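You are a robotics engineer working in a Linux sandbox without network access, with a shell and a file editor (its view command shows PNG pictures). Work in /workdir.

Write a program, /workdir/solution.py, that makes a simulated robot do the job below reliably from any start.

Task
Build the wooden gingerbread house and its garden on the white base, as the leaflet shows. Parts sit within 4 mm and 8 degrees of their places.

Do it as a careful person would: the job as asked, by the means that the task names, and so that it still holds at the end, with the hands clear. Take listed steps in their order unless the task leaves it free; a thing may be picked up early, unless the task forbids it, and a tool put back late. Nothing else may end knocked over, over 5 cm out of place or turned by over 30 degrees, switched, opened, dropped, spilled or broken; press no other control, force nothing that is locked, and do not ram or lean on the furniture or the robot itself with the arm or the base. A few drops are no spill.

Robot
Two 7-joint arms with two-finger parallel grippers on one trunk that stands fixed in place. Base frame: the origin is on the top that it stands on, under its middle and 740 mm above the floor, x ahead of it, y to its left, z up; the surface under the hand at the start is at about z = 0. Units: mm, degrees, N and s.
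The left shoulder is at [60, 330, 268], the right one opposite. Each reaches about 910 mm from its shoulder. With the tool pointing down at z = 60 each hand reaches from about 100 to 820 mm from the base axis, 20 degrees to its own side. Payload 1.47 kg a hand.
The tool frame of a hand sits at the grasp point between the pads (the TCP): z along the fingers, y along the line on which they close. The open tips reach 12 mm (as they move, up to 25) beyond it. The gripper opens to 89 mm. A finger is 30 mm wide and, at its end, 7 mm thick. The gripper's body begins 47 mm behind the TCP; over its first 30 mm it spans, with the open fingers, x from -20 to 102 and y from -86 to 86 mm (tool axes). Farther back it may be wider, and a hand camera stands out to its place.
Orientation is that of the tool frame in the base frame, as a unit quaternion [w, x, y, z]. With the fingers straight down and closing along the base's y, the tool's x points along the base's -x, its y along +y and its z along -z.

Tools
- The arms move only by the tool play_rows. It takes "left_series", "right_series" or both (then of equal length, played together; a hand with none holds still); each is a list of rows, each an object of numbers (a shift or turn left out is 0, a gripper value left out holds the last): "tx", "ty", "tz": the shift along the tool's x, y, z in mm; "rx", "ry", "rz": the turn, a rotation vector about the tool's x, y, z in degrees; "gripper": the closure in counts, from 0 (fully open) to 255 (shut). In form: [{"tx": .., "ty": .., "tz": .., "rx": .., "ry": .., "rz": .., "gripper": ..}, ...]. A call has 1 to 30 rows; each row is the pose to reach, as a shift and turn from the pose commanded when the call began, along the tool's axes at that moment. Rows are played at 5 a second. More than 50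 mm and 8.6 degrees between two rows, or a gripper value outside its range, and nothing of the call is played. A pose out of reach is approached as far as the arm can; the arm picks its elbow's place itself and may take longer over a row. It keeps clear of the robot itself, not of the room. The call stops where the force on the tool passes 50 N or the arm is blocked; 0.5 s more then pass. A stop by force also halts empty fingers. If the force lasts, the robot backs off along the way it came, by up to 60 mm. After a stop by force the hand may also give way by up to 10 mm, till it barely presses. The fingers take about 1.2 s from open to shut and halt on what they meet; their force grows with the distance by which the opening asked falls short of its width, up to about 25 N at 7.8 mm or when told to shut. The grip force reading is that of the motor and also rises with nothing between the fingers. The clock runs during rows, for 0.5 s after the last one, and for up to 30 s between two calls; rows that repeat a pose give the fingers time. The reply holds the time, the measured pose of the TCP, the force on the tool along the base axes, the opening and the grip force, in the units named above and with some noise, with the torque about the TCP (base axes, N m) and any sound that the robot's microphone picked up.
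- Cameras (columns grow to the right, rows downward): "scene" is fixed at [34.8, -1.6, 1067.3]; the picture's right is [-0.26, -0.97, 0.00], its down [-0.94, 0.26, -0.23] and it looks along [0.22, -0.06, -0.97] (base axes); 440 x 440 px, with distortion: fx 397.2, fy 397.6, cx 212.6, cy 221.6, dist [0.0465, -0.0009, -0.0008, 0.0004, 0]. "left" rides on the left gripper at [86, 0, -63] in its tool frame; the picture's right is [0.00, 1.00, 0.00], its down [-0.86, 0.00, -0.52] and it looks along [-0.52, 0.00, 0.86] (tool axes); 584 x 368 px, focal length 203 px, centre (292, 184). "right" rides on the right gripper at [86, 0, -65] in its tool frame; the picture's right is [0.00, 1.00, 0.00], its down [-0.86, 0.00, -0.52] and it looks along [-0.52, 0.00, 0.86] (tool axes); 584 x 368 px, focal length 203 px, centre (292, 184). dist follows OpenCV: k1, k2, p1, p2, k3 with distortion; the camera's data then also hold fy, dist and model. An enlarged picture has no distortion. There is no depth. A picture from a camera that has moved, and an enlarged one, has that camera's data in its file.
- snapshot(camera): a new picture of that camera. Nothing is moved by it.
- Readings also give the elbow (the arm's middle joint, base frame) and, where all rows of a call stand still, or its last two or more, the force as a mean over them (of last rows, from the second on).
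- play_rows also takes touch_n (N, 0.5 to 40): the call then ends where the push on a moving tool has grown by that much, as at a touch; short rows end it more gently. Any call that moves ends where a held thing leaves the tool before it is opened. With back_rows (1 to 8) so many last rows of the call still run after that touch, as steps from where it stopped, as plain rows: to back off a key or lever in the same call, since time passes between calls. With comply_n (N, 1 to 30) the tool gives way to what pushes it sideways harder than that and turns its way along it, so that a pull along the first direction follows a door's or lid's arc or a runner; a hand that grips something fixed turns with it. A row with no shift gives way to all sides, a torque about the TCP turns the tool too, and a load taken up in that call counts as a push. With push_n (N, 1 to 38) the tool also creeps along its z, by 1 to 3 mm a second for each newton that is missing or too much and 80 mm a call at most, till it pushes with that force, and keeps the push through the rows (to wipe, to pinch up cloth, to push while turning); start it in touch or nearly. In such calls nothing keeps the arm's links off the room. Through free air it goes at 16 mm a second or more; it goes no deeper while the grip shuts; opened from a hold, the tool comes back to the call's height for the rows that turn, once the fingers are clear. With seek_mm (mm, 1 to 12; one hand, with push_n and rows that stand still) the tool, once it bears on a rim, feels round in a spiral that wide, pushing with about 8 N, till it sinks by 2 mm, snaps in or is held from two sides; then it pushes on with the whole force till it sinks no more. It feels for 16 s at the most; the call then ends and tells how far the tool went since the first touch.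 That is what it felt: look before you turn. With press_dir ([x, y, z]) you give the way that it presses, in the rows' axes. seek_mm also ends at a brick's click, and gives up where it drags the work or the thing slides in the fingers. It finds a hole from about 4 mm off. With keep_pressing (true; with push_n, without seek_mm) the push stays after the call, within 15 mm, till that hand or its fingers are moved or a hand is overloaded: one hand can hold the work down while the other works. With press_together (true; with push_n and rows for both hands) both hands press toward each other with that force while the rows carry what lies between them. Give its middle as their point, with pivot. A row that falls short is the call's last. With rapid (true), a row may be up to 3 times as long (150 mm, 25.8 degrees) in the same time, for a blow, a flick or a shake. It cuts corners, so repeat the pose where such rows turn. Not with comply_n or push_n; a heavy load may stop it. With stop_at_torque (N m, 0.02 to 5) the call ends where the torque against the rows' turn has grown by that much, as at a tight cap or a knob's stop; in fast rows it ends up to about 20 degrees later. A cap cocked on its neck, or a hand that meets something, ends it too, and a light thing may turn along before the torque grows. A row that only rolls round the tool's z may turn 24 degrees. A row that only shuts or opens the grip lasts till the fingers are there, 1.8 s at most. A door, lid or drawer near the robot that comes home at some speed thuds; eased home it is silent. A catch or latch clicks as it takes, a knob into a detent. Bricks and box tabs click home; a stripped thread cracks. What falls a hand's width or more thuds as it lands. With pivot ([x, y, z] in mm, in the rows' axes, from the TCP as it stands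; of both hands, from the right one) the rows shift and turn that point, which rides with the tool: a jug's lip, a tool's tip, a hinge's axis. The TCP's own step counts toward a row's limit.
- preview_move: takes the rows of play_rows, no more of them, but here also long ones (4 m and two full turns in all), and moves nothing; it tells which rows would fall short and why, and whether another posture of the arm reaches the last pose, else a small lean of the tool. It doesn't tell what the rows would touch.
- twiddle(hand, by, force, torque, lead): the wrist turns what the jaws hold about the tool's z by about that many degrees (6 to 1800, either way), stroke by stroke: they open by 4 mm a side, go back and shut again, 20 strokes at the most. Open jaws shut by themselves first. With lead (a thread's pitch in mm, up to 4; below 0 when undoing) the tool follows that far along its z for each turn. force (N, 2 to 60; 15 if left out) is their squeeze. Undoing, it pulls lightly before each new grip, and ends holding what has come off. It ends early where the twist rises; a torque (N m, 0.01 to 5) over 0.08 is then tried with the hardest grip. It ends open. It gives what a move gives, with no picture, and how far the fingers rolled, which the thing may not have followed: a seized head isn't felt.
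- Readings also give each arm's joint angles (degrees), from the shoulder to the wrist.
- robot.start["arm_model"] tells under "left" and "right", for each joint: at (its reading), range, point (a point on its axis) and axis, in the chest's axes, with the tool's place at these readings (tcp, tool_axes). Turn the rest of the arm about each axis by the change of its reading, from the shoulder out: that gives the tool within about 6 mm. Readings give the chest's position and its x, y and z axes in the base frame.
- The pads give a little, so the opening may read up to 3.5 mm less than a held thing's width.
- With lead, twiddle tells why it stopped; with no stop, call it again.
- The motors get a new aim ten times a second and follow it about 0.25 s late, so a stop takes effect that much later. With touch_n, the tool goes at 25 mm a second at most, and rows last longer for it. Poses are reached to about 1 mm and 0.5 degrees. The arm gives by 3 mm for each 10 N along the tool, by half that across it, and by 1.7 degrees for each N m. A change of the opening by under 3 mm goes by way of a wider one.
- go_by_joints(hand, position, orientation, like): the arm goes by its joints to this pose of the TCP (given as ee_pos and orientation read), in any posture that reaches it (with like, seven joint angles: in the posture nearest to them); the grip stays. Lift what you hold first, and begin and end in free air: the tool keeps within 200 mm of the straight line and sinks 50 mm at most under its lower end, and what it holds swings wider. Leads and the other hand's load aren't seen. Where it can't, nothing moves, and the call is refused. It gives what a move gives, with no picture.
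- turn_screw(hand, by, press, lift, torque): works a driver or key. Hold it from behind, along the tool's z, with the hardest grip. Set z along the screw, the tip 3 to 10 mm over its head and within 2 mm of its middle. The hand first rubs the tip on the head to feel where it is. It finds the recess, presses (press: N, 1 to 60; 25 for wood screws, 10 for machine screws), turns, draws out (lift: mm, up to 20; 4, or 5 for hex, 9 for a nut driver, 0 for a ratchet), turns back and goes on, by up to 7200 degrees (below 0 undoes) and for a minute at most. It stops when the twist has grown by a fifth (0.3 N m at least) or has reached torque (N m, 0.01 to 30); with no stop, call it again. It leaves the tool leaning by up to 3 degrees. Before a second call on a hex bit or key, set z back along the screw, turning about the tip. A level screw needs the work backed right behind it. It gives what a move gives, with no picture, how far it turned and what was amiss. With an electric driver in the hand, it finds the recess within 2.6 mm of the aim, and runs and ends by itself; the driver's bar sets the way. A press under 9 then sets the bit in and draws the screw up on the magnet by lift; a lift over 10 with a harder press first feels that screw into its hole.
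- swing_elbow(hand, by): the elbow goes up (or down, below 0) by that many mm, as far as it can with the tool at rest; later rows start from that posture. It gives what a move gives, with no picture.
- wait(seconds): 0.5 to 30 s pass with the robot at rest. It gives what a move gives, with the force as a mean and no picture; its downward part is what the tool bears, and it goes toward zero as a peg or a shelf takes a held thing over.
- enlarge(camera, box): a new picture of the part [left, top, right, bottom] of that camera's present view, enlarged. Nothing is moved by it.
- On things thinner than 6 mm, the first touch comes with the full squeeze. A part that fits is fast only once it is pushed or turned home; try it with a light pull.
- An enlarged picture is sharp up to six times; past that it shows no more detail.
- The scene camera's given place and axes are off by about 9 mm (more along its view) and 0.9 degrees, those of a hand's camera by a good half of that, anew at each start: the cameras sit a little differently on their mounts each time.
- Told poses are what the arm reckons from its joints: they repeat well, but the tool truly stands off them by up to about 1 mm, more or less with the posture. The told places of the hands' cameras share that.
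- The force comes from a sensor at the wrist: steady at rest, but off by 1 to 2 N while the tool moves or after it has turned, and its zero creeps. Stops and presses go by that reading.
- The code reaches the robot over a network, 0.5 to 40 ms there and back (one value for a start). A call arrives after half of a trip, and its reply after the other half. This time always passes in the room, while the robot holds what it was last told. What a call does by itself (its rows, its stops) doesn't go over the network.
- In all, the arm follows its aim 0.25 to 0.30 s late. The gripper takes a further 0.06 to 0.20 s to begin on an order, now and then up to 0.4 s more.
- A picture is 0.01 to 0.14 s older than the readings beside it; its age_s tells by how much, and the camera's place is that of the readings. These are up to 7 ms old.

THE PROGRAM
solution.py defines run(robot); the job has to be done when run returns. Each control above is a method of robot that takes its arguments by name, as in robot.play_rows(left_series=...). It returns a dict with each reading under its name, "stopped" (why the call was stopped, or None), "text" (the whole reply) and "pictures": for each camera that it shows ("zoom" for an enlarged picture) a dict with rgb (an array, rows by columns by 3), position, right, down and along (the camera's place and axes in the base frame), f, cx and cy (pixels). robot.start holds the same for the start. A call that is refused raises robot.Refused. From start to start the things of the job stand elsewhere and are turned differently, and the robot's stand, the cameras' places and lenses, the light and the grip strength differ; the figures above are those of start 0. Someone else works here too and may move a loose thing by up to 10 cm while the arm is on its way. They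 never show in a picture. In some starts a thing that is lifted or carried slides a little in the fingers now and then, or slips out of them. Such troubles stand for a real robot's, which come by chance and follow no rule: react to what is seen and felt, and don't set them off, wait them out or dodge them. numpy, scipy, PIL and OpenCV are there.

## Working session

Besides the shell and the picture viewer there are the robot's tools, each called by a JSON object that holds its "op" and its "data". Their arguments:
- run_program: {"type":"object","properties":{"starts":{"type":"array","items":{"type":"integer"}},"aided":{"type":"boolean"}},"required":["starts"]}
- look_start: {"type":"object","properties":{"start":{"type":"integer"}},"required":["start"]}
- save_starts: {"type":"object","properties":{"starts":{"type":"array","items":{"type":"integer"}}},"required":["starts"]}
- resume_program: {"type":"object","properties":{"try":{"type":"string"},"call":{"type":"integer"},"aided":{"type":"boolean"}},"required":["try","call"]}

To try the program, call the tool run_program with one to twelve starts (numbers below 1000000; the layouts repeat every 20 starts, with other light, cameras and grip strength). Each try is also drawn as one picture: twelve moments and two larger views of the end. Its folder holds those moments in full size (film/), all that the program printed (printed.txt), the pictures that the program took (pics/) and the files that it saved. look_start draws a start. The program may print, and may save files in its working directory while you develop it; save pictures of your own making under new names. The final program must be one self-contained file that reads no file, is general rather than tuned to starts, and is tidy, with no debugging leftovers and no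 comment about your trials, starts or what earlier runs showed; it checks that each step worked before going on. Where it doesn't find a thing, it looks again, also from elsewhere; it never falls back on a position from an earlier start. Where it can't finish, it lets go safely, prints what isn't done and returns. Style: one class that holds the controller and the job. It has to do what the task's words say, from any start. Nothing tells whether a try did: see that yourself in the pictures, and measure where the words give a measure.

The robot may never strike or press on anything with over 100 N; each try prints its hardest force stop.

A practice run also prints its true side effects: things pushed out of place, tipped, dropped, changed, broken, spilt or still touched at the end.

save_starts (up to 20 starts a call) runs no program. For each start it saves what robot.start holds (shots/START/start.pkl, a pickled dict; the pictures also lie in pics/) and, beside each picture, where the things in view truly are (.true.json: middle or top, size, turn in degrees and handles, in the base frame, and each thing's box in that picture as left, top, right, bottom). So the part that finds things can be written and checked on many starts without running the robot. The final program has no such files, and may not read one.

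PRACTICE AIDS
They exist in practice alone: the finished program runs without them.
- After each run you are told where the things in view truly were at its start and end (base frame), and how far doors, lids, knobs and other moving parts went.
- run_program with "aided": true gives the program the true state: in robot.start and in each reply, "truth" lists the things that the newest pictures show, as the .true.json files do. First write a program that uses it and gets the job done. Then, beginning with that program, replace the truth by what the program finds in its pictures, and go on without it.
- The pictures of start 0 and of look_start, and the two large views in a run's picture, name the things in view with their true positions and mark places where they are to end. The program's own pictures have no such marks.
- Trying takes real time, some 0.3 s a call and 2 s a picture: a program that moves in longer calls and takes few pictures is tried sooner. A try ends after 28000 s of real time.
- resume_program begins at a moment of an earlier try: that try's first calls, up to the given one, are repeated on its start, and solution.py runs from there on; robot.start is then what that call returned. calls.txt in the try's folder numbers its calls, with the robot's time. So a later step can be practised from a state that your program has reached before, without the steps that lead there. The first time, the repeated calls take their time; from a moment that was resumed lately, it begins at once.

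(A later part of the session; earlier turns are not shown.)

View /workdir/v/a.png

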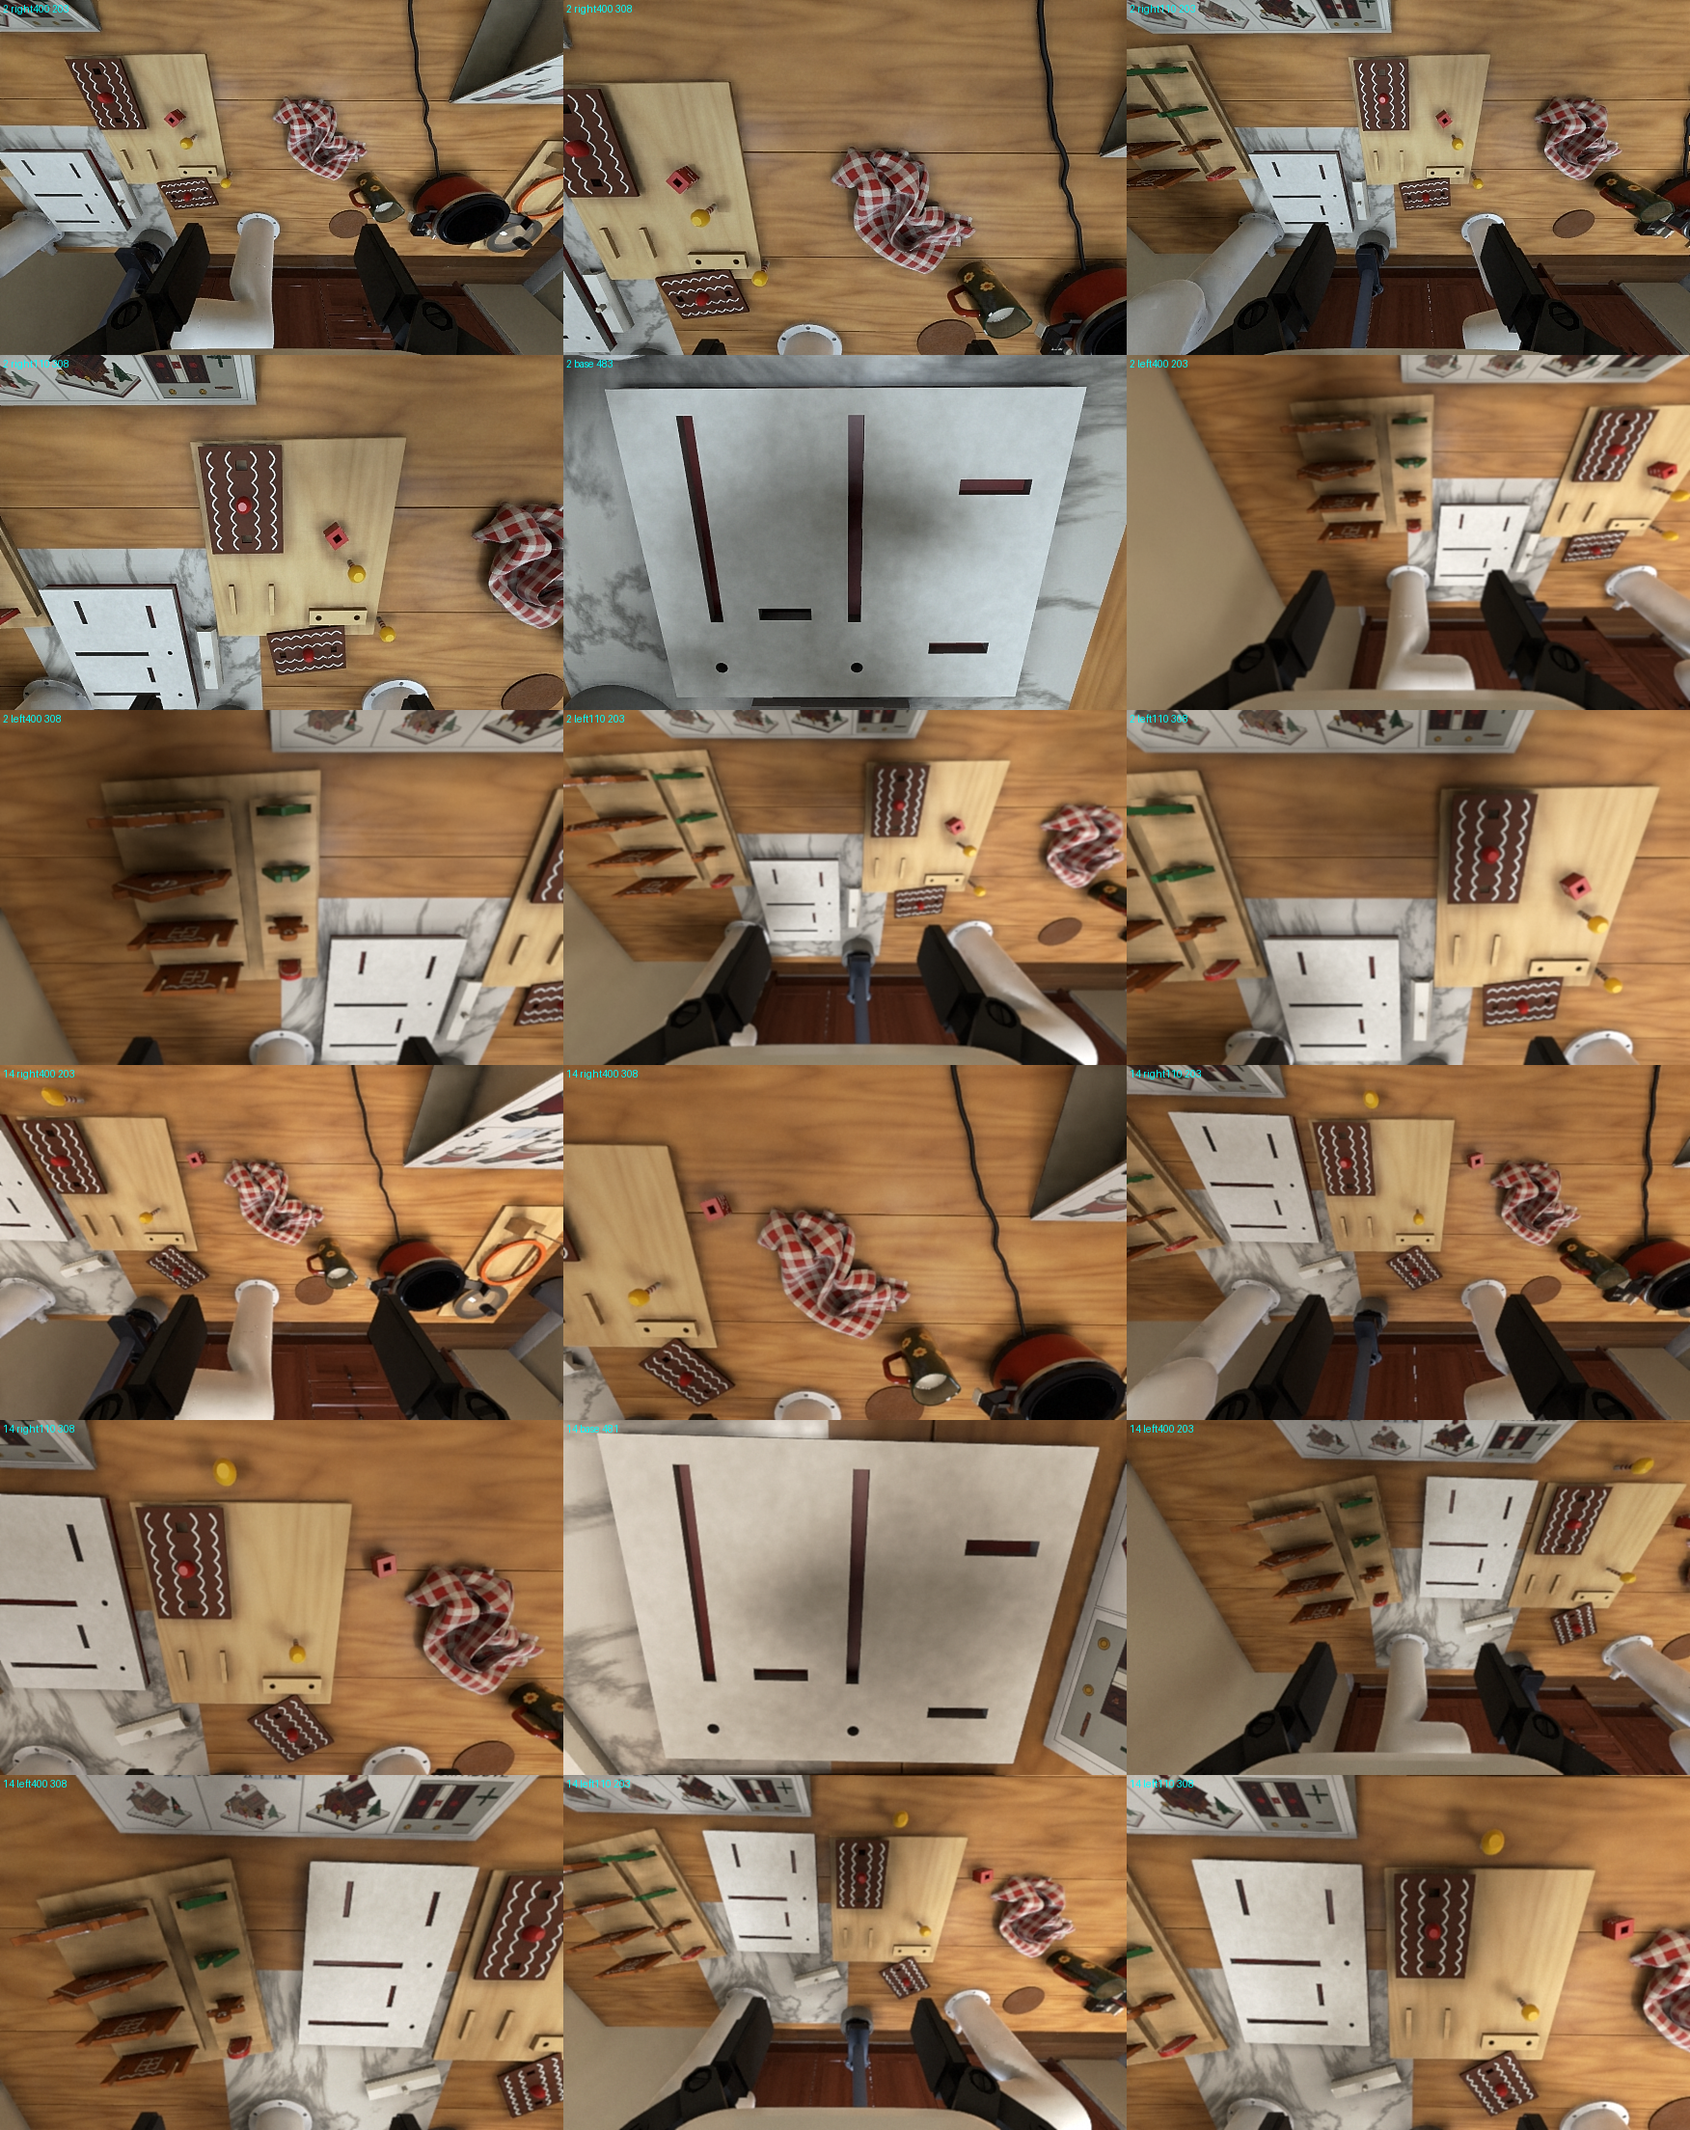

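View /workdir/runs/004_start0/leaflet.png

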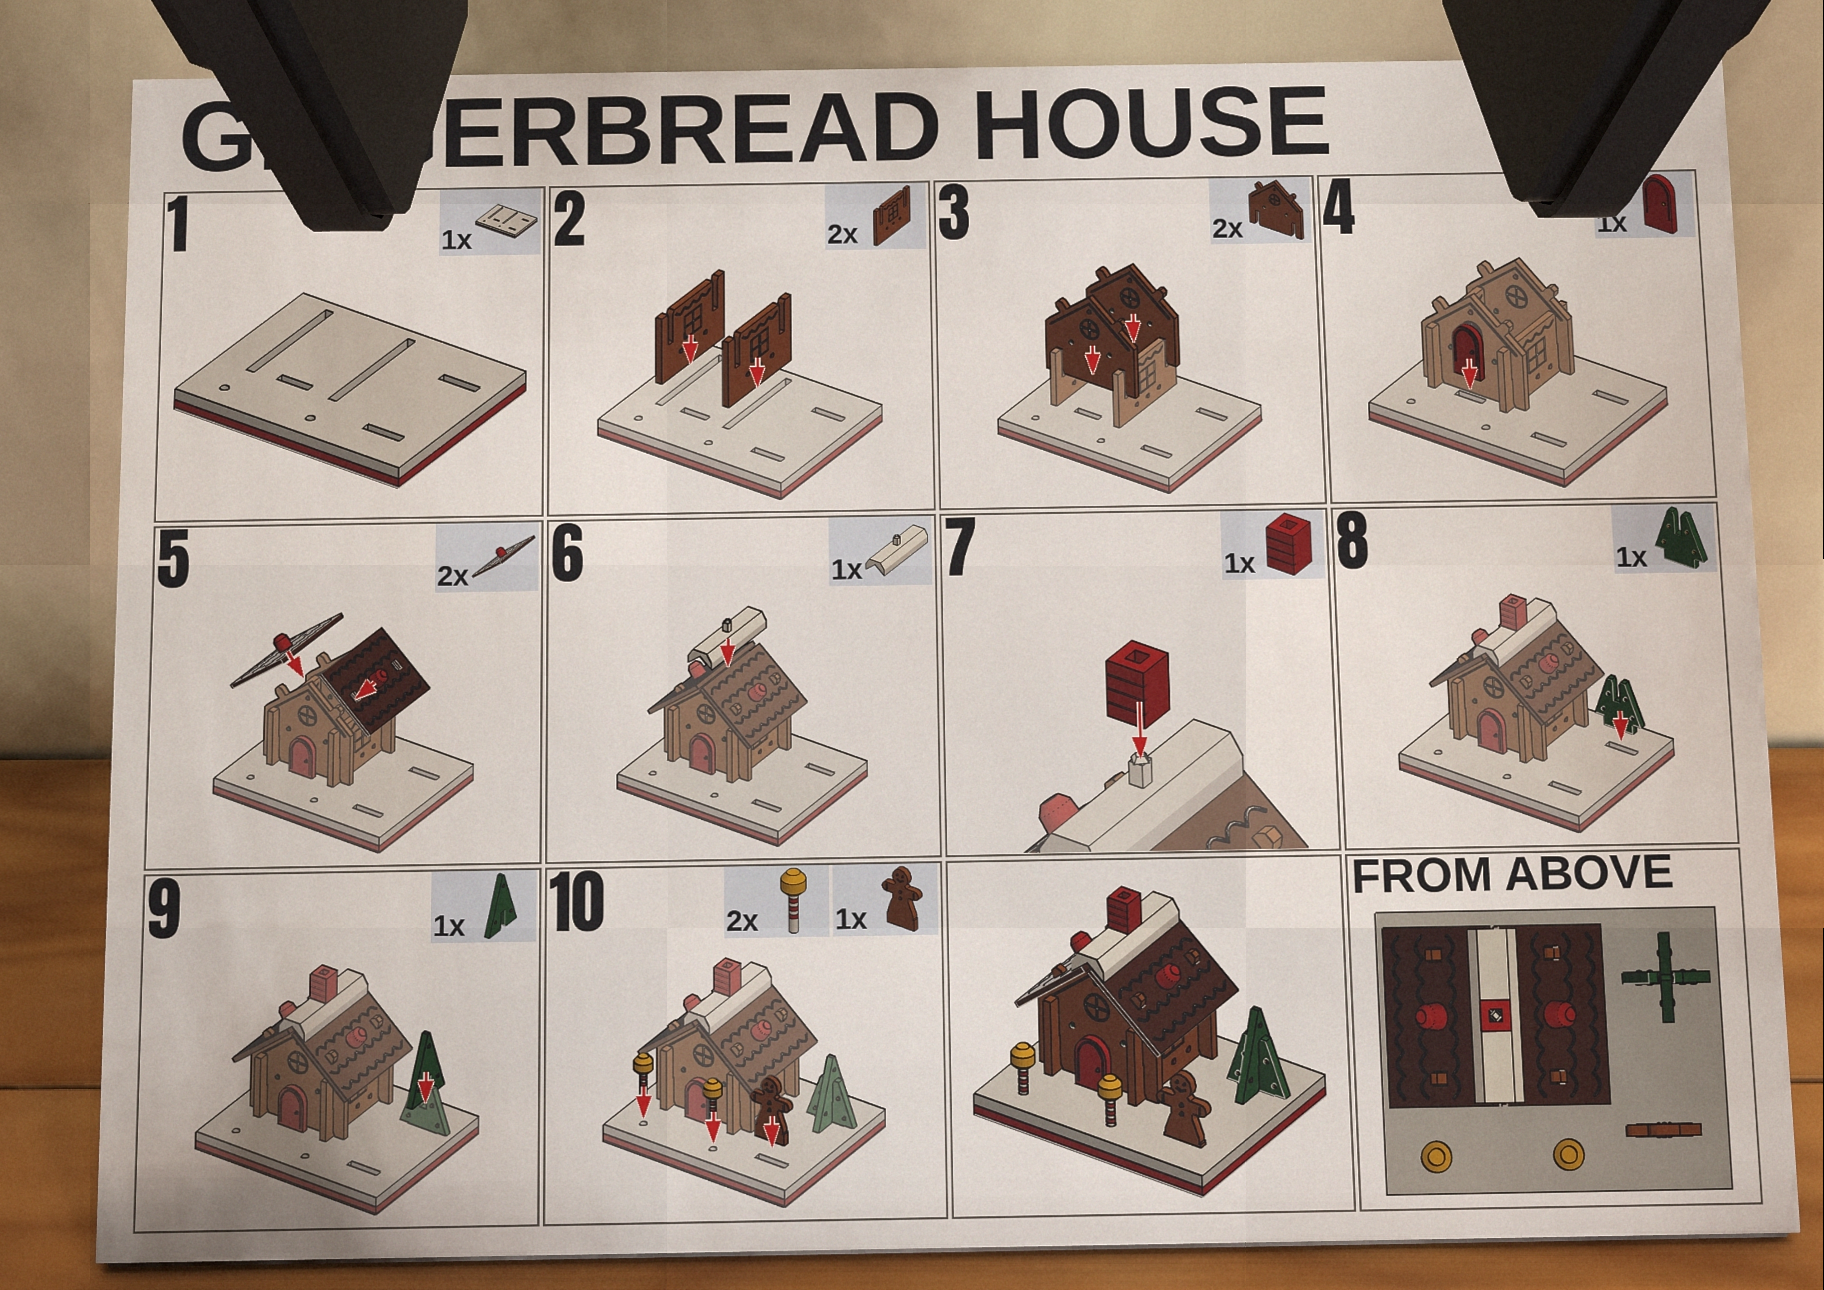

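{"op": "run_program", "data": {"starts": [0,1,3,4,5,6,7,8,9], "aided": true}}

```text
start 0: the program ran to its end; ended at 21 s after 22 calls; force stops 0; side effects: none; picture: runs/009_start0/film.png
truly, at the start (base frame, mm): snow base middle [306.0, -91.0, 11.0], turned -178.0 degrees; side wall middle [331.0, 268.0, 54.0], turned -95.0 degrees; side wall middle [263.0, 274.0, 54.0], turned -95.0 degrees; gable wall middle [467.0, 257.0, 72.0], turned -95.0 degrees; gable wall middle [399.0, 263.0, 72.0], turned -95.0 degrees; roof panel middle [182.0, -344.0, 19.0], turned -5.0 degrees; roof panel middle [425.0, -292.0, 33.0], turned -90.0 degrees; icing ridge middle [436.0, -415.0, 29.0], turned -90.0 degrees; chimney middle [255.0, -549.0, 16.0], turned -47.0 degrees; toy door middle [252.0, 137.0, 42.0], turned -95.0 degrees; tree base middle [387.0, 126.0, 43.0], turned -95.0 degrees; tree top middle [455.0, 120.0, 51.0], turned -95.0 degrees; cookie figure middle [320.0, 132.0, 50.0], turned -95.0 degrees; candy post middle [200.0, -497.0, 30.0], turned 39.0 degrees; candy post middle [478.0, -496.0, 30.0], turned -79.0 degrees; wall board middle [361.0, 214.0, 11.0], turned -95.0 degrees
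truly, at the end (base frame, mm): snow base middle [306.0, -91.0, 11.0], turned -178.0 degrees; side wall middle [331.0, 268.0, 54.0], turned -95.0 degrees; side wall middle [263.0, 274.0, 54.0], turned -95.0 degrees; gable wall middle [467.0, 257.0, 72.0], turned -95.0 degrees; gable wall middle [399.0, 263.0, 72.0], turned -95.0 degrees; roof panel middle [182.0, -344.0, 19.0], turned -5.0 degrees; roof panel middle [425.0, -292.0, 33.0], turned -90.0 degrees; icing ridge middle [436.0, -415.0, 29.0], turned -90.0 degrees; chimney middle [255.0, -549.0, 16.0], turned -47.0 degrees; toy door middle [252.0, 137.0, 42.0], turned -95.0 degrees; tree base middle [387.0, 126.0, 43.0], turned -95.0 degrees; tree top middle [455.0, 120.0, 51.0], turned -95.0 degrees; cookie figure middle [320.0, 132.0, 50.0], turned -95.0 degrees; candy post middle [200.0, -497.0, 30.0], turned 39.0 degrees; candy post middle [478.0, -496.0, 30.0], turned -79.0 degrees; roof board middle [355.0, -360.0, 11.0], turned -90.0 degrees
right [-13. -25.   1. 119.   0.  86. -12.] [-12. -25.   0. 120.   0.  86. -12.]
right [ 28. -14.   4. 110.   1.  84.  32.] [ 28. -14.   4. 110.   1.  84.  32.]
right [ 45. -22.   1. 138.   1.  64. -44.] [ 44. -22.   2. 138.   1.  64. -44.]
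left [  0. -26.   0. 120.   0.  86.   0.] [ -1. -26.   1. 121.   0.  86.  -0.]
left [ 35.  -6.   5. 102.   1.  84.  40.] [ 34.  -6.   6. 102.   0.  84.  40.]

start 1: the program ran to its end; ended at 24 s after 23 calls; force stops 0; side effects: none; picture: runs/009_start1/film.png
truly, at the start (base frame, mm): snow base middle [295.0, -77.0, 11.0], turned 0.0 degrees; side wall middle [313.0, 234.0, 54.0], turned -90.0 degrees; side wall middle [245.0, 234.0, 54.0], turned -90.0 degrees; gable wall middle [449.0, 235.0, 72.0], turned -90.0 degrees; gable wall middle [381.0, 235.0, 72.0], turned -90.0 degrees; roof panel middle [282.0, -290.0, 33.0], turned -92.0 degrees; roof panel middle [496.0, -435.0, 22.0], turned 63.0 degrees; icing ridge middle [167.0, -455.0, 25.0], turned 98.0 degrees; chimney middle [337.0, -460.0, 26.0], turned 13.0 degrees; toy door middle [246.0, 97.0, 42.0], turned -90.0 degrees; tree base middle [382.0, 98.0, 43.0], turned -90.0 degrees; tree top middle [450.0, 98.0, 51.0], turned -90.0 degrees; cookie figure middle [314.0, 97.0, 50.0], turned -90.0 degrees; candy post middle [443.0, -203.0, 8.0], turned 9.0 degrees; candy post middle [291.0, -504.0, 30.0], turned -74.0 degrees; gingerbread house leaflet middle [614.0, -102.0, 133.0], turned -89.0 degrees
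truly, at the end (base frame, mm): snow base middle [295.0, -77.0, 11.0], turned 0.0 degrees; side wall middle [313.0, 234.0, 54.0], turned -90.0 degrees; side wall middle [245.0, 234.0, 54.0], turned -90.0 degrees; gable wall middle [449.0, 235.0, 72.0], turned -90.0 degrees; gable wall middle [381.0, 235.0, 72.0], turned -90.0 degrees; roof panel middle [282.0, -290.0, 33.0], turned -92.0 degrees; roof panel middle [496.0, -435.0, 22.0], turned 63.0 degrees; icing ridge middle [167.0, -455.0, 25.0], turned 98.0 degrees; chimney middle [337.0, -460.0, 26.0], turned 13.0 degrees; toy door middle [246.0, 97.0, 42.0], turned -90.0 degrees; tree base middle [382.0, 98.0, 43.0], turned -90.0 degrees; tree top middle [450.0, 98.0, 51.0], turned -90.0 degrees; cookie figure middle [314.0, 97.0, 50.0], turned -90.0 degrees; candy post middle [443.0, -203.0, 8.0], turned 9.0 degrees; candy post middle [291.0, -504.0, 30.0], turned -74.0 degrees; gingerbread house leaflet middle [614.0, -102.0, 133.0], turned -89.0 degrees
right [-13. -25.   1. 119.   0.  86. -12.] [-12. -25.   0. 120.   0.  86. -12.]
right [ 28. -14.   4. 110.   1.  84.  32.] [ 28. -14.   4. 110.   1.  84.  32.]
right [ 52. -21.  -2. 138.  -1.  64. -40.] [ 50. -21.  -0. 137.  -0.  64. -40.]
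left [ -6. -26.   4. 120.   2.  86.  -2.] [ -6. -27.   4. 121.   2.  86.  -2.]
left [ 35.  -6.   5. 102.   1.  84.  40.] [ 35.  -6.   5. 102.   1.  84.  40.]

start 3: the program ran to its end; ended at 22 s after 22 calls; force stops 0; side effects: none; picture: runs/009_start3/film.png
truly, at the start (base frame, mm): snow base middle [333.0, 22.0, 11.0], turned -89.0 degrees; side wall middle [332.0, 370.0, 54.0], turned -89.0 degrees; side wall middle [264.0, 369.0, 54.0], turned -89.0 degrees; gable wall middle [468.0, 371.0, 72.0], turned -89.0 degrees; gable wall middle [400.0, 370.0, 72.0], turned -89.0 degrees; roof panel middle [156.0, -181.0, 13.0], turned 9.0 degrees; roof panel middle [425.0, -192.0, 33.0], turned -90.0 degrees; icing ridge middle [322.0, -369.0, 29.0], turned 9.0 degrees; chimney middle [425.0, -313.0, 26.0], turned 143.0 degrees; toy door middle [266.0, 232.0, 42.0], turned -89.0 degrees; tree base middle [402.0, 233.0, 43.0], turned -89.0 degrees; tree top middle [470.0, 234.0, 51.0], turned -89.0 degrees; cookie figure middle [334.0, 233.0, 50.0], turned -89.0 degrees; candy post middle [524.0, -240.0, 30.0], turned -24.0 degrees; candy post middle [465.0, -269.0, 40.0], turned -22.0 degrees; gingerbread house leaflet middle [630.0, 30.0, 133.0], turned -90.0 degrees
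truly, at the end (base frame, mm): snow base middle [333.0, 22.0, 11.0], turned -89.0 degrees; side wall middle [332.0, 370.0, 54.0], turned -89.0 degrees; side wall middle [264.0, 369.0, 54.0], turned -89.0 degrees; gable wall middle [468.0, 371.0, 72.0], turned -89.0 degrees; gable wall middle [400.0, 370.0, 72.0], turned -89.0 degrees; roof panel middle [156.0, -181.0, 13.0], turned 9.0 degrees; roof panel middle [425.0, -192.0, 33.0], turned -90.0 degrees; icing ridge middle [322.0, -369.0, 29.0], turned 9.0 degrees; chimney middle [425.0, -313.0, 26.0], turned 143.0 degrees; toy door middle [266.0, 232.0, 42.0], turned -89.0 degrees; tree base middle [402.0, 233.0, 43.0], turned -89.0 degrees; tree top middle [470.0, 234.0, 51.0], turned -89.0 degrees; cookie figure middle [334.0, 233.0, 50.0], turned -89.0 degrees; candy post middle [524.0, -240.0, 30.0], turned -24.0 degrees; candy post middle [465.0, -269.0, 40.0], turned -22.0 degrees; roof board middle [355.0, -260.0, 11.0], turned -90.0 degrees
right [-13. -25.   1. 119.   0.  86. -12.] [-13. -25.   1. 120.   0.  86. -12.]
right [ 28. -14.   4. 110.   1.  84.  32.] [ 29. -14.   4. 110.   1.  84.  32.]
right [ 66.  -2. -12. 118.  -0.  63. -36.] [ 56.  -2.  -3. 118.  -0.  63. -36.]
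left [  0. -26.   0. 120.   0.  86.   0.] [  0. -26.  -0. 121.   0.  86.   0.]
left [ 35.  -6.   5. 102.   1.  84.  40.] [ 33.  -6.   6. 102.   1.  84.  40.]

start 4: the program ran to its end; ended at 22 s after 23 calls; force stops 0; side effects: none; picture: runs/009_start4/film.png
truly, at the start (base frame, mm): snow base middle [284.0, 24.0, 11.0], turned 0.0 degrees; side wall middle [320.0, 367.0, 54.0], turned -91.0 degrees; side wall middle [252.0, 369.0, 54.0], turned -91.0 degrees; gable wall middle [456.0, 363.0, 72.0], turned -91.0 degrees; gable wall middle [388.0, 365.0, 72.0], turned -91.0 degrees; roof panel middle [180.0, -191.0, 19.0], turned 33.0 degrees; roof panel middle [450.0, -398.0, 22.0], turned 103.0 degrees; icing ridge middle [509.0, -250.0, 27.0], turned -91.0 degrees; chimney middle [196.0, -324.0, 16.0], turned -179.0 degrees; toy door middle [248.0, 232.0, 42.0], turned -91.0 degrees; tree base middle [384.0, 228.0, 43.0], turned -91.0 degrees; tree top middle [452.0, 226.0, 51.0], turned -91.0 degrees; cookie figure middle [316.0, 230.0, 50.0], turned -91.0 degrees; candy post middle [486.0, -93.0, 30.0], turned -108.0 degrees; candy post middle [444.0, -73.0, 30.0], turned 152.0 degrees; gingerbread house leaflet middle [630.0, 30.0, 133.0], turned -90.0 degrees
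truly, at the end (base frame, mm): snow base middle [284.0, 24.0, 11.0], turned 0.0 degrees; side wall middle [320.0, 367.0, 54.0], turned -91.0 degrees; side wall middle [252.0, 369.0, 54.0], turned -91.0 degrees; gable wall middle [456.0, 363.0, 72.0], turned -91.0 degrees; gable wall middle [388.0, 365.0, 72.0], turned -91.0 degrees; roof panel middle [180.0, -191.0, 19.0], turned 33.0 degrees; roof panel middle [450.0, -398.0, 22.0], turned 103.0 degrees; icing ridge middle [509.0, -250.0, 27.0], turned -91.0 degrees; chimney middle [196.0, -324.0, 16.0], turned -179.0 degrees; toy door middle [248.0, 232.0, 42.0], turned -91.0 degrees; tree base middle [384.0, 228.0, 43.0], turned -91.0 degrees; tree top middle [452.0, 226.0, 51.0], turned -91.0 degrees; cookie figure middle [316.0, 230.0, 50.0], turned -91.0 degrees; candy post middle [486.0, -93.0, 30.0], turned -108.0 degrees; candy post middle [444.0, -73.0, 30.0], turned 152.0 degrees; roof board middle [355.0, -260.0, 11.0], turned -90.0 degrees
right [-13. -25.   1. 119.   0.  86. -12.] [-12. -25.   1. 120.   0.  86. -12.]
right [ 28. -14.   4. 110.   1.  84.  32.] [ 28. -14.   4. 110.   1.  84.  32.]
right [ 48.  -6.  11. 124.   1.  63. -32.] [ 44.  -6.  14. 123.   2.  63. -33.]
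left [  0. -26.   0. 120.   0.  86.   0.] [ -0. -26.   0. 120.   0.  86.   0.]
left [ 35.  -6.   5. 102.   1.  84.  40.] [ 34.  -6.   6. 102.   1.  84.  40.]

start 5: the program ran to its end; ended at 22 s after 22 calls; force stops 0; side effects: none; picture: runs/009_start5/film.png
truly, at the start (base frame, mm): snow base middle [313.0, 64.0, 11.0], turned 2.0 degrees; side wall middle [321.0, 372.0, 54.0], turned -90.0 degrees; side wall middle [253.0, 372.0, 54.0], turned -90.0 degrees; gable wall middle [457.0, 372.0, 72.0], turned -90.0 degrees; gable wall middle [389.0, 372.0, 72.0], turned -90.0 degrees; roof panel middle [132.0, -168.0, 18.0], turned -106.0 degrees; roof panel middle [408.0, -185.0, 33.0], turned -83.0 degrees; icing ridge middle [335.0, -352.0, 29.0], turned -14.0 degrees; chimney middle [447.0, -306.0, 26.0], turned 103.0 degrees; toy door middle [253.0, 235.0, 42.0], turned -90.0 degrees; tree base middle [389.0, 235.0, 43.0], turned -90.0 degrees; tree top middle [457.0, 235.0, 51.0], turned -90.0 degrees; cookie figure middle [321.0, 235.0, 50.0], turned -90.0 degrees; candy post middle [406.0, -108.0, 30.0], turned -151.0 degrees; candy post middle [278.0, -75.0, 30.0], turned 86.0 degrees; wall board middle [355.0, 320.0, 11.0], turned -90.0 degrees
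truly, at the end (base frame, mm): snow base middle [313.0, 64.0, 11.0], turned 2.0 degrees; side wall middle [321.0, 372.0, 54.0], turned -90.0 degrees; side wall middle [253.0, 372.0, 54.0], turned -90.0 degrees; gable wall middle [457.0, 372.0, 72.0], turned -90.0 degrees; gable wall middle [389.0, 372.0, 72.0], turned -90.0 degrees; roof panel middle [132.0, -168.0, 18.0], turned -106.0 degrees; roof panel middle [408.0, -185.0, 33.0], turned -83.0 degrees; icing ridge middle [335.0, -352.0, 29.0], turned -14.0 degrees; chimney middle [447.0, -306.0, 26.0], turned 103.0 degrees; toy door middle [253.0, 235.0, 42.0], turned -90.0 degrees; tree base middle [389.0, 235.0, 43.0], turned -90.0 degrees; tree top middle [457.0, 235.0, 51.0], turned -90.0 degrees; cookie figure middle [321.0, 235.0, 50.0], turned -90.0 degrees; candy post middle [406.0, -108.0, 30.0], turned -151.0 degrees; candy post middle [278.0, -75.0, 30.0], turned 86.0 degrees; roof board middle [347.0, -262.0, 11.0], turned -83.0 degrees
right [-13. -25.   1. 119.   0.  86. -12.] [-11. -25.  -1. 120.  -0.  86. -11.]
right [ 28. -14.   4. 110.   1.  84.  32.] [ 28. -14.   4. 110.   1.  84.  32.]
right [ 71.   3. -13. 113.   1.  64. -32.] [ 57.   3.   2. 113.   0.  64. -31.]
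left [  0. -26.   0. 120.   0.  86.   0.] [ -1. -26.   1. 120.   0.  86.  -0.]
left [ 35.  -6.   5. 102.   1.  84.  40.] [ 34.  -6.   6. 102.   0.  84.  40.]

start 6: the program ran to its end; ended at 22 s after 22 calls; force stops 0; side effects: none; picture: runs/009_start6/film.png
truly, at the start (base frame, mm): snow base middle [336.0, 26.0, 11.0], turned -89.0 degrees; side wall middle [328.0, 365.0, 54.0], turned -86.0 degrees; side wall middle [260.0, 360.0, 54.0], turned -86.0 degrees; gable wall middle [463.0, 376.0, 72.0], turned -86.0 degrees; gable wall middle [396.0, 370.0, 72.0], turned -86.0 degrees; roof panel middle [190.0, -215.0, 20.0], turned -59.0 degrees; roof panel middle [421.0, -208.0, 33.0], turned -88.0 degrees; icing ridge middle [500.0, -396.0, 27.0], turned -159.0 degrees; chimney middle [285.0, -447.0, 16.0], turned 88.0 degrees; toy door middle [271.0, 223.0, 42.0], turned -86.0 degrees; tree base middle [406.0, 234.0, 43.0], turned -86.0 degrees; tree top middle [474.0, 239.0, 51.0], turned -86.0 degrees; cookie figure middle [339.0, 228.0, 50.0], turned -86.0 degrees; candy post middle [183.0, -68.0, 30.0], turned 119.0 degrees; candy post middle [343.0, -306.0, 40.0], turned -165.0 degrees; wall board middle [366.0, 316.0, 11.0], turned -86.0 degrees
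truly, at the end (base frame, mm): snow base middle [336.0, 26.0, 11.0], turned -89.0 degrees; side wall middle [328.0, 365.0, 54.0], turned -86.0 degrees; side wall middle [260.0, 360.0, 54.0], turned -86.0 degrees; gable wall middle [463.0, 376.0, 72.0], turned -86.0 degrees; gable wall middle [396.0, 370.0, 72.0], turned -86.0 degrees; roof panel middle [190.0, -215.0, 20.0], turned -59.0 degrees; roof panel middle [421.0, -208.0, 33.0], turned -88.0 degrees; icing ridge middle [500.0, -396.0, 27.0], turned -159.0 degrees; chimney middle [285.0, -447.0, 16.0], turned 88.0 degrees; toy door middle [271.0, 223.0, 42.0], turned -86.0 degrees; tree base middle [406.0, 234.0, 43.0], turned -86.0 degrees; tree top middle [474.0, 239.0, 51.0], turned -86.0 degrees; cookie figure middle [339.0, 228.0, 50.0], turned -86.0 degrees; candy post middle [183.0, -68.0, 30.0], turned 119.0 degrees; candy post middle [343.0, -306.0, 40.0], turned -165.0 degrees; roof board middle [354.0, -278.0, 11.0], turned -88.0 degrees
right [-13. -25.   1. 119.   0.  86. -12.] [-11. -25.  -1. 119.  -0.  86. -12.]
right [ 28. -14.   4. 110.   1.  84.  32.] [ 28. -14.   4. 110.   1.  84.  32.]
right [ 83.  -1. -30. 117.  -0.  63. -36.] [ 75.  -1. -21. 117.  -0.  63. -36.]
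left [  0. -26.   0. 120.   0.  86.   0.] [  0. -26.  -0. 120.   0.  86.  -0.]
left [ 35.  -6.   5. 102.   1.  84.  40.] [ 35.  -6.   6. 101.   0.  84.  40.]

start 7: the program ran to its end; ended at 20 s after 21 calls; force stops 0; side effects: none; picture: runs/009_start7/film.png
truly, at the start (base frame, mm): snow base middle [237.0, -26.0, 11.0], turned -17.0 degrees; side wall middle [292.0, 318.0, 54.0], turned -90.0 degrees; side wall middle [224.0, 318.0, 54.0], turned -90.0 degrees; gable wall middle [428.0, 318.0, 72.0], turned -90.0 degrees; gable wall middle [360.0, 318.0, 72.0], turned -90.0 degrees; roof panel middle [235.0, -242.0, 33.0], turned -90.0 degrees; roof panel middle [375.0, -242.0, 33.0], turned -90.0 degrees; icing ridge middle [433.0, -446.0, 23.0], turned 116.0 degrees; chimney middle [258.0, -473.0, 11.0], turned -156.0 degrees; toy door middle [223.0, 181.0, 42.0], turned -90.0 degrees; tree base middle [359.0, 181.0, 43.0], turned -90.0 degrees; tree top middle [427.0, 181.0, 51.0], turned -90.0 degrees; cookie figure middle [291.0, 181.0, 50.0], turned -90.0 degrees; candy post middle [257.0, -395.0, 40.0], turned -13.0 degrees; candy post middle [152.0, -474.0, 30.0], turned -31.0 degrees; gingerbread house leaflet middle [580.0, -20.0, 133.0], turned -90.0 degrees
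truly, at the end (base frame, mm): snow base middle [237.0, -26.0, 11.0], turned -17.0 degrees; side wall middle [292.0, 318.0, 54.0], turned -90.0 degrees; side wall middle [224.0, 318.0, 54.0], turned -90.0 degrees; gable wall middle [428.0, 318.0, 72.0], turned -90.0 degrees; gable wall middle [360.0, 318.0, 72.0], turned -90.0 degrees; roof panel middle [235.0, -242.0, 33.0], turned -90.0 degrees; roof panel middle [375.0, -242.0, 33.0], turned -90.0 degrees; icing ridge middle [433.0, -446.0, 23.0], turned 116.0 degrees; chimney middle [258.0, -473.0, 11.0], turned -156.0 degrees; toy door middle [223.0, 181.0, 42.0], turned -90.0 degrees; tree base middle [359.0, 181.0, 43.0], turned -90.0 degrees; tree top middle [427.0, 181.0, 51.0], turned -90.0 degrees; cookie figure middle [291.0, 181.0, 50.0], turned -90.0 degrees; candy post middle [257.0, -395.0, 40.0], turned -13.0 degrees; candy post middle [152.0, -474.0, 30.0], turned -31.0 degrees; gingerbread house leaflet middle [580.0, -20.0, 133.0], turned -90.0 degrees
right [-13. -25.   1. 119.   0.  86. -12.] [-12. -25.   1. 119.   0.  86. -12.]
right [ 28. -14.   4. 110.   1.  84.  32.] [ 28. -14.   4. 110.   1.  84.  32.]
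right [ 64. -19.  -2. 136.  -1.  63. -28.] [ 64. -19.  -2. 136.  -1.  63. -28.]
left [  0. -26.   0. 120.   0.  86.   0.] [  2. -26.  -1. 120.  -0.  86.   1.]
left [ 35.  -6.   5. 102.   1.  84.  40.] [ 34.  -6.   6. 102.   1.  84.  40.]

start 8: the program ran to its end; ended at 21 s after 21 calls; force stops 0; side effects: none; picture: runs/009_start8/film.png
truly, at the start (base frame, mm): snow base middle [280.0, -101.0, 11.0], turned -175.0 degrees; side wall middle [324.0, 259.0, 54.0], turned -86.0 degrees; side wall middle [257.0, 255.0, 54.0], turned -86.0 degrees; gable wall middle [460.0, 268.0, 72.0], turned -86.0 degrees; gable wall middle [392.0, 263.0, 72.0], turned -86.0 degrees; roof panel middle [285.0, -292.0, 33.0], turned -90.0 degrees; roof panel middle [425.0, -292.0, 33.0], turned -90.0 degrees; icing ridge middle [321.0, -499.0, 28.0], turned 12.0 degrees; chimney middle [527.0, -405.0, 11.0], turned 116.0 degrees; toy door middle [265.0, 118.0, 42.0], turned -86.0 degrees; tree base middle [401.0, 127.0, 43.0], turned -86.0 degrees; tree top middle [469.0, 131.0, 51.0], turned -86.0 degrees; cookie figure middle [333.0, 122.0, 50.0], turned -86.0 degrees; candy post middle [225.0, -369.0, 40.0], turned 89.0 degrees; candy post middle [490.0, -497.0, 30.0], turned 34.0 degrees; wall board middle [362.0, 209.0, 11.0], turned -86.0 degrees
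truly, at the end (base frame, mm): snow base middle [280.0, -101.0, 11.0], turned -175.0 degrees; side wall middle [324.0, 259.0, 54.0], turned -86.0 degrees; side wall middle [257.0, 255.0, 54.0], turned -86.0 degrees; gable wall middle [460.0, 268.0, 72.0], turned -86.0 degrees; gable wall middle [392.0, 263.0, 72.0], turned -86.0 degrees; roof panel middle [285.0, -292.0, 33.0], turned -90.0 degrees; roof panel middle [425.0, -292.0, 33.0], turned -90.0 degrees; icing ridge middle [321.0, -499.0, 28.0], turned 12.0 degrees; chimney middle [527.0, -405.0, 11.0], turned 116.0 degrees; toy door middle [265.0, 118.0, 42.0], turned -86.0 degrees; tree base middle [401.0, 127.0, 43.0], turned -86.0 degrees; tree top middle [469.0, 131.0, 51.0], turned -86.0 degrees; cookie figure middle [333.0, 122.0, 50.0], turned -86.0 degrees; candy post middle [225.0, -369.0, 40.0], turned 89.0 degrees; candy post middle [490.0, -497.0, 30.0], turned 34.0 degrees; roof board middle [355.0, -360.0, 11.0], turned -90.0 degrees
right [-13. -25.   1. 119.   0.  86. -12.] [-12. -25.   1. 119.   0.  86. -12.]
right [ 28. -14.   4. 110.   1.  84.  32.] [ 29. -14.   4. 110.   1.  84.  32.]
right [ 47. -27.   1. 142.   1.  65. -42.] [ 46. -27.   2. 142.   1.  65. -42.]
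left [  0. -26.   0. 120.   0.  86.   0.] [  0. -26.  -0. 120.   0.  86.  -0.]
left [ 35.  -6.   5. 102.   1.  84.  40.] [ 33.  -6.   6. 102.   1.  84.  40.]

start 9: the program ran to its end; ended at 21 s after 22 calls; force stops 0; side effects: none; picture: runs/009_start9/film.png
truly, at the start (base frame, mm): snow base middle [355.0, 130.0, 11.0], turned -90.0 degrees; side wall middle [324.0, 454.0, 54.0], turned -89.0 degrees; side wall middle [256.0, 454.0, 54.0], turned -89.0 degrees; gable wall middle [460.0, 456.0, 72.0], turned -89.0 degrees; gable wall middle [392.0, 455.0, 72.0], turned -89.0 degrees; roof panel middle [180.0, -149.0, 19.0], turned -21.0 degrees; roof panel middle [425.0, -92.0, 33.0], turned -90.0 degrees; icing ridge middle [400.0, -185.0, 29.0], turned -90.0 degrees; chimney middle [183.0, -275.0, 11.0], turned 58.0 degrees; toy door middle [257.0, 317.0, 42.0], turned -89.0 degrees; tree base middle [393.0, 318.0, 43.0], turned -89.0 degrees; tree top middle [461.0, 319.0, 51.0], turned -89.0 degrees; cookie figure middle [325.0, 317.0, 50.0], turned -89.0 degrees; candy post middle [207.0, 70.0, 30.0], turned 100.0 degrees; candy post middle [244.0, -316.0, 30.0], turned 104.0 degrees; gingerbread house leaflet middle [627.0, 144.0, 133.0], turned -91.0 degrees
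truly, at the end (base frame, mm): snow base middle [355.0, 130.0, 11.0], turned -90.0 degrees; side wall middle [324.0, 454.0, 54.0], turned -89.0 degrees; side wall middle [256.0, 454.0, 54.0], turned -89.0 degrees; gable wall middle [460.0, 456.0, 72.0], turned -89.0 degrees; gable wall middle [392.0, 455.0, 72.0], turned -89.0 degrees; roof panel middle [180.0, -149.0, 19.0], turned -21.0 degrees; roof panel middle [425.0, -92.0, 33.0], turned -90.0 degrees; icing ridge middle [400.0, -185.0, 29.0], turned -90.0 degrees; chimney middle [183.0, -275.0, 11.0], turned 58.0 degrees; toy door middle [257.0, 317.0, 42.0], turned -89.0 degrees; tree base middle [393.0, 318.0, 43.0], turned -89.0 degrees; tree top middle [461.0, 319.0, 51.0], turned -89.0 degrees; cookie figure middle [325.0, 317.0, 50.0], turned -89.0 degrees; candy post middle [207.0, 70.0, 30.0], turned 100.0 degrees; candy post middle [244.0, -316.0, 30.0], turned 104.0 degrees; roof board middle [355.0, -160.0, 11.0], turned -90.0 degrees
right [-13. -25.   1. 119.   0.  86. -12.] [-10. -25.  -1. 120.  -0.  86. -11.]
right [ 28. -14.   4. 110.   1.  84.  32.] [ 28. -14.   4. 110.   1.  84.  32.]
right [ 60.  18.  -2.  94.   1.  68. -32.] [ 58.  18.   0.  94.   0.  68. -32.]
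left [  0. -26.   0. 120.   0.  86.   0.] [ -2. -26.   1. 121.   1.  86.  -1.]
left [ 35.  -6.   5. 102.   1.  84.  40.] [ 35.  -6.   5. 102.   0.  84.  40.]
```

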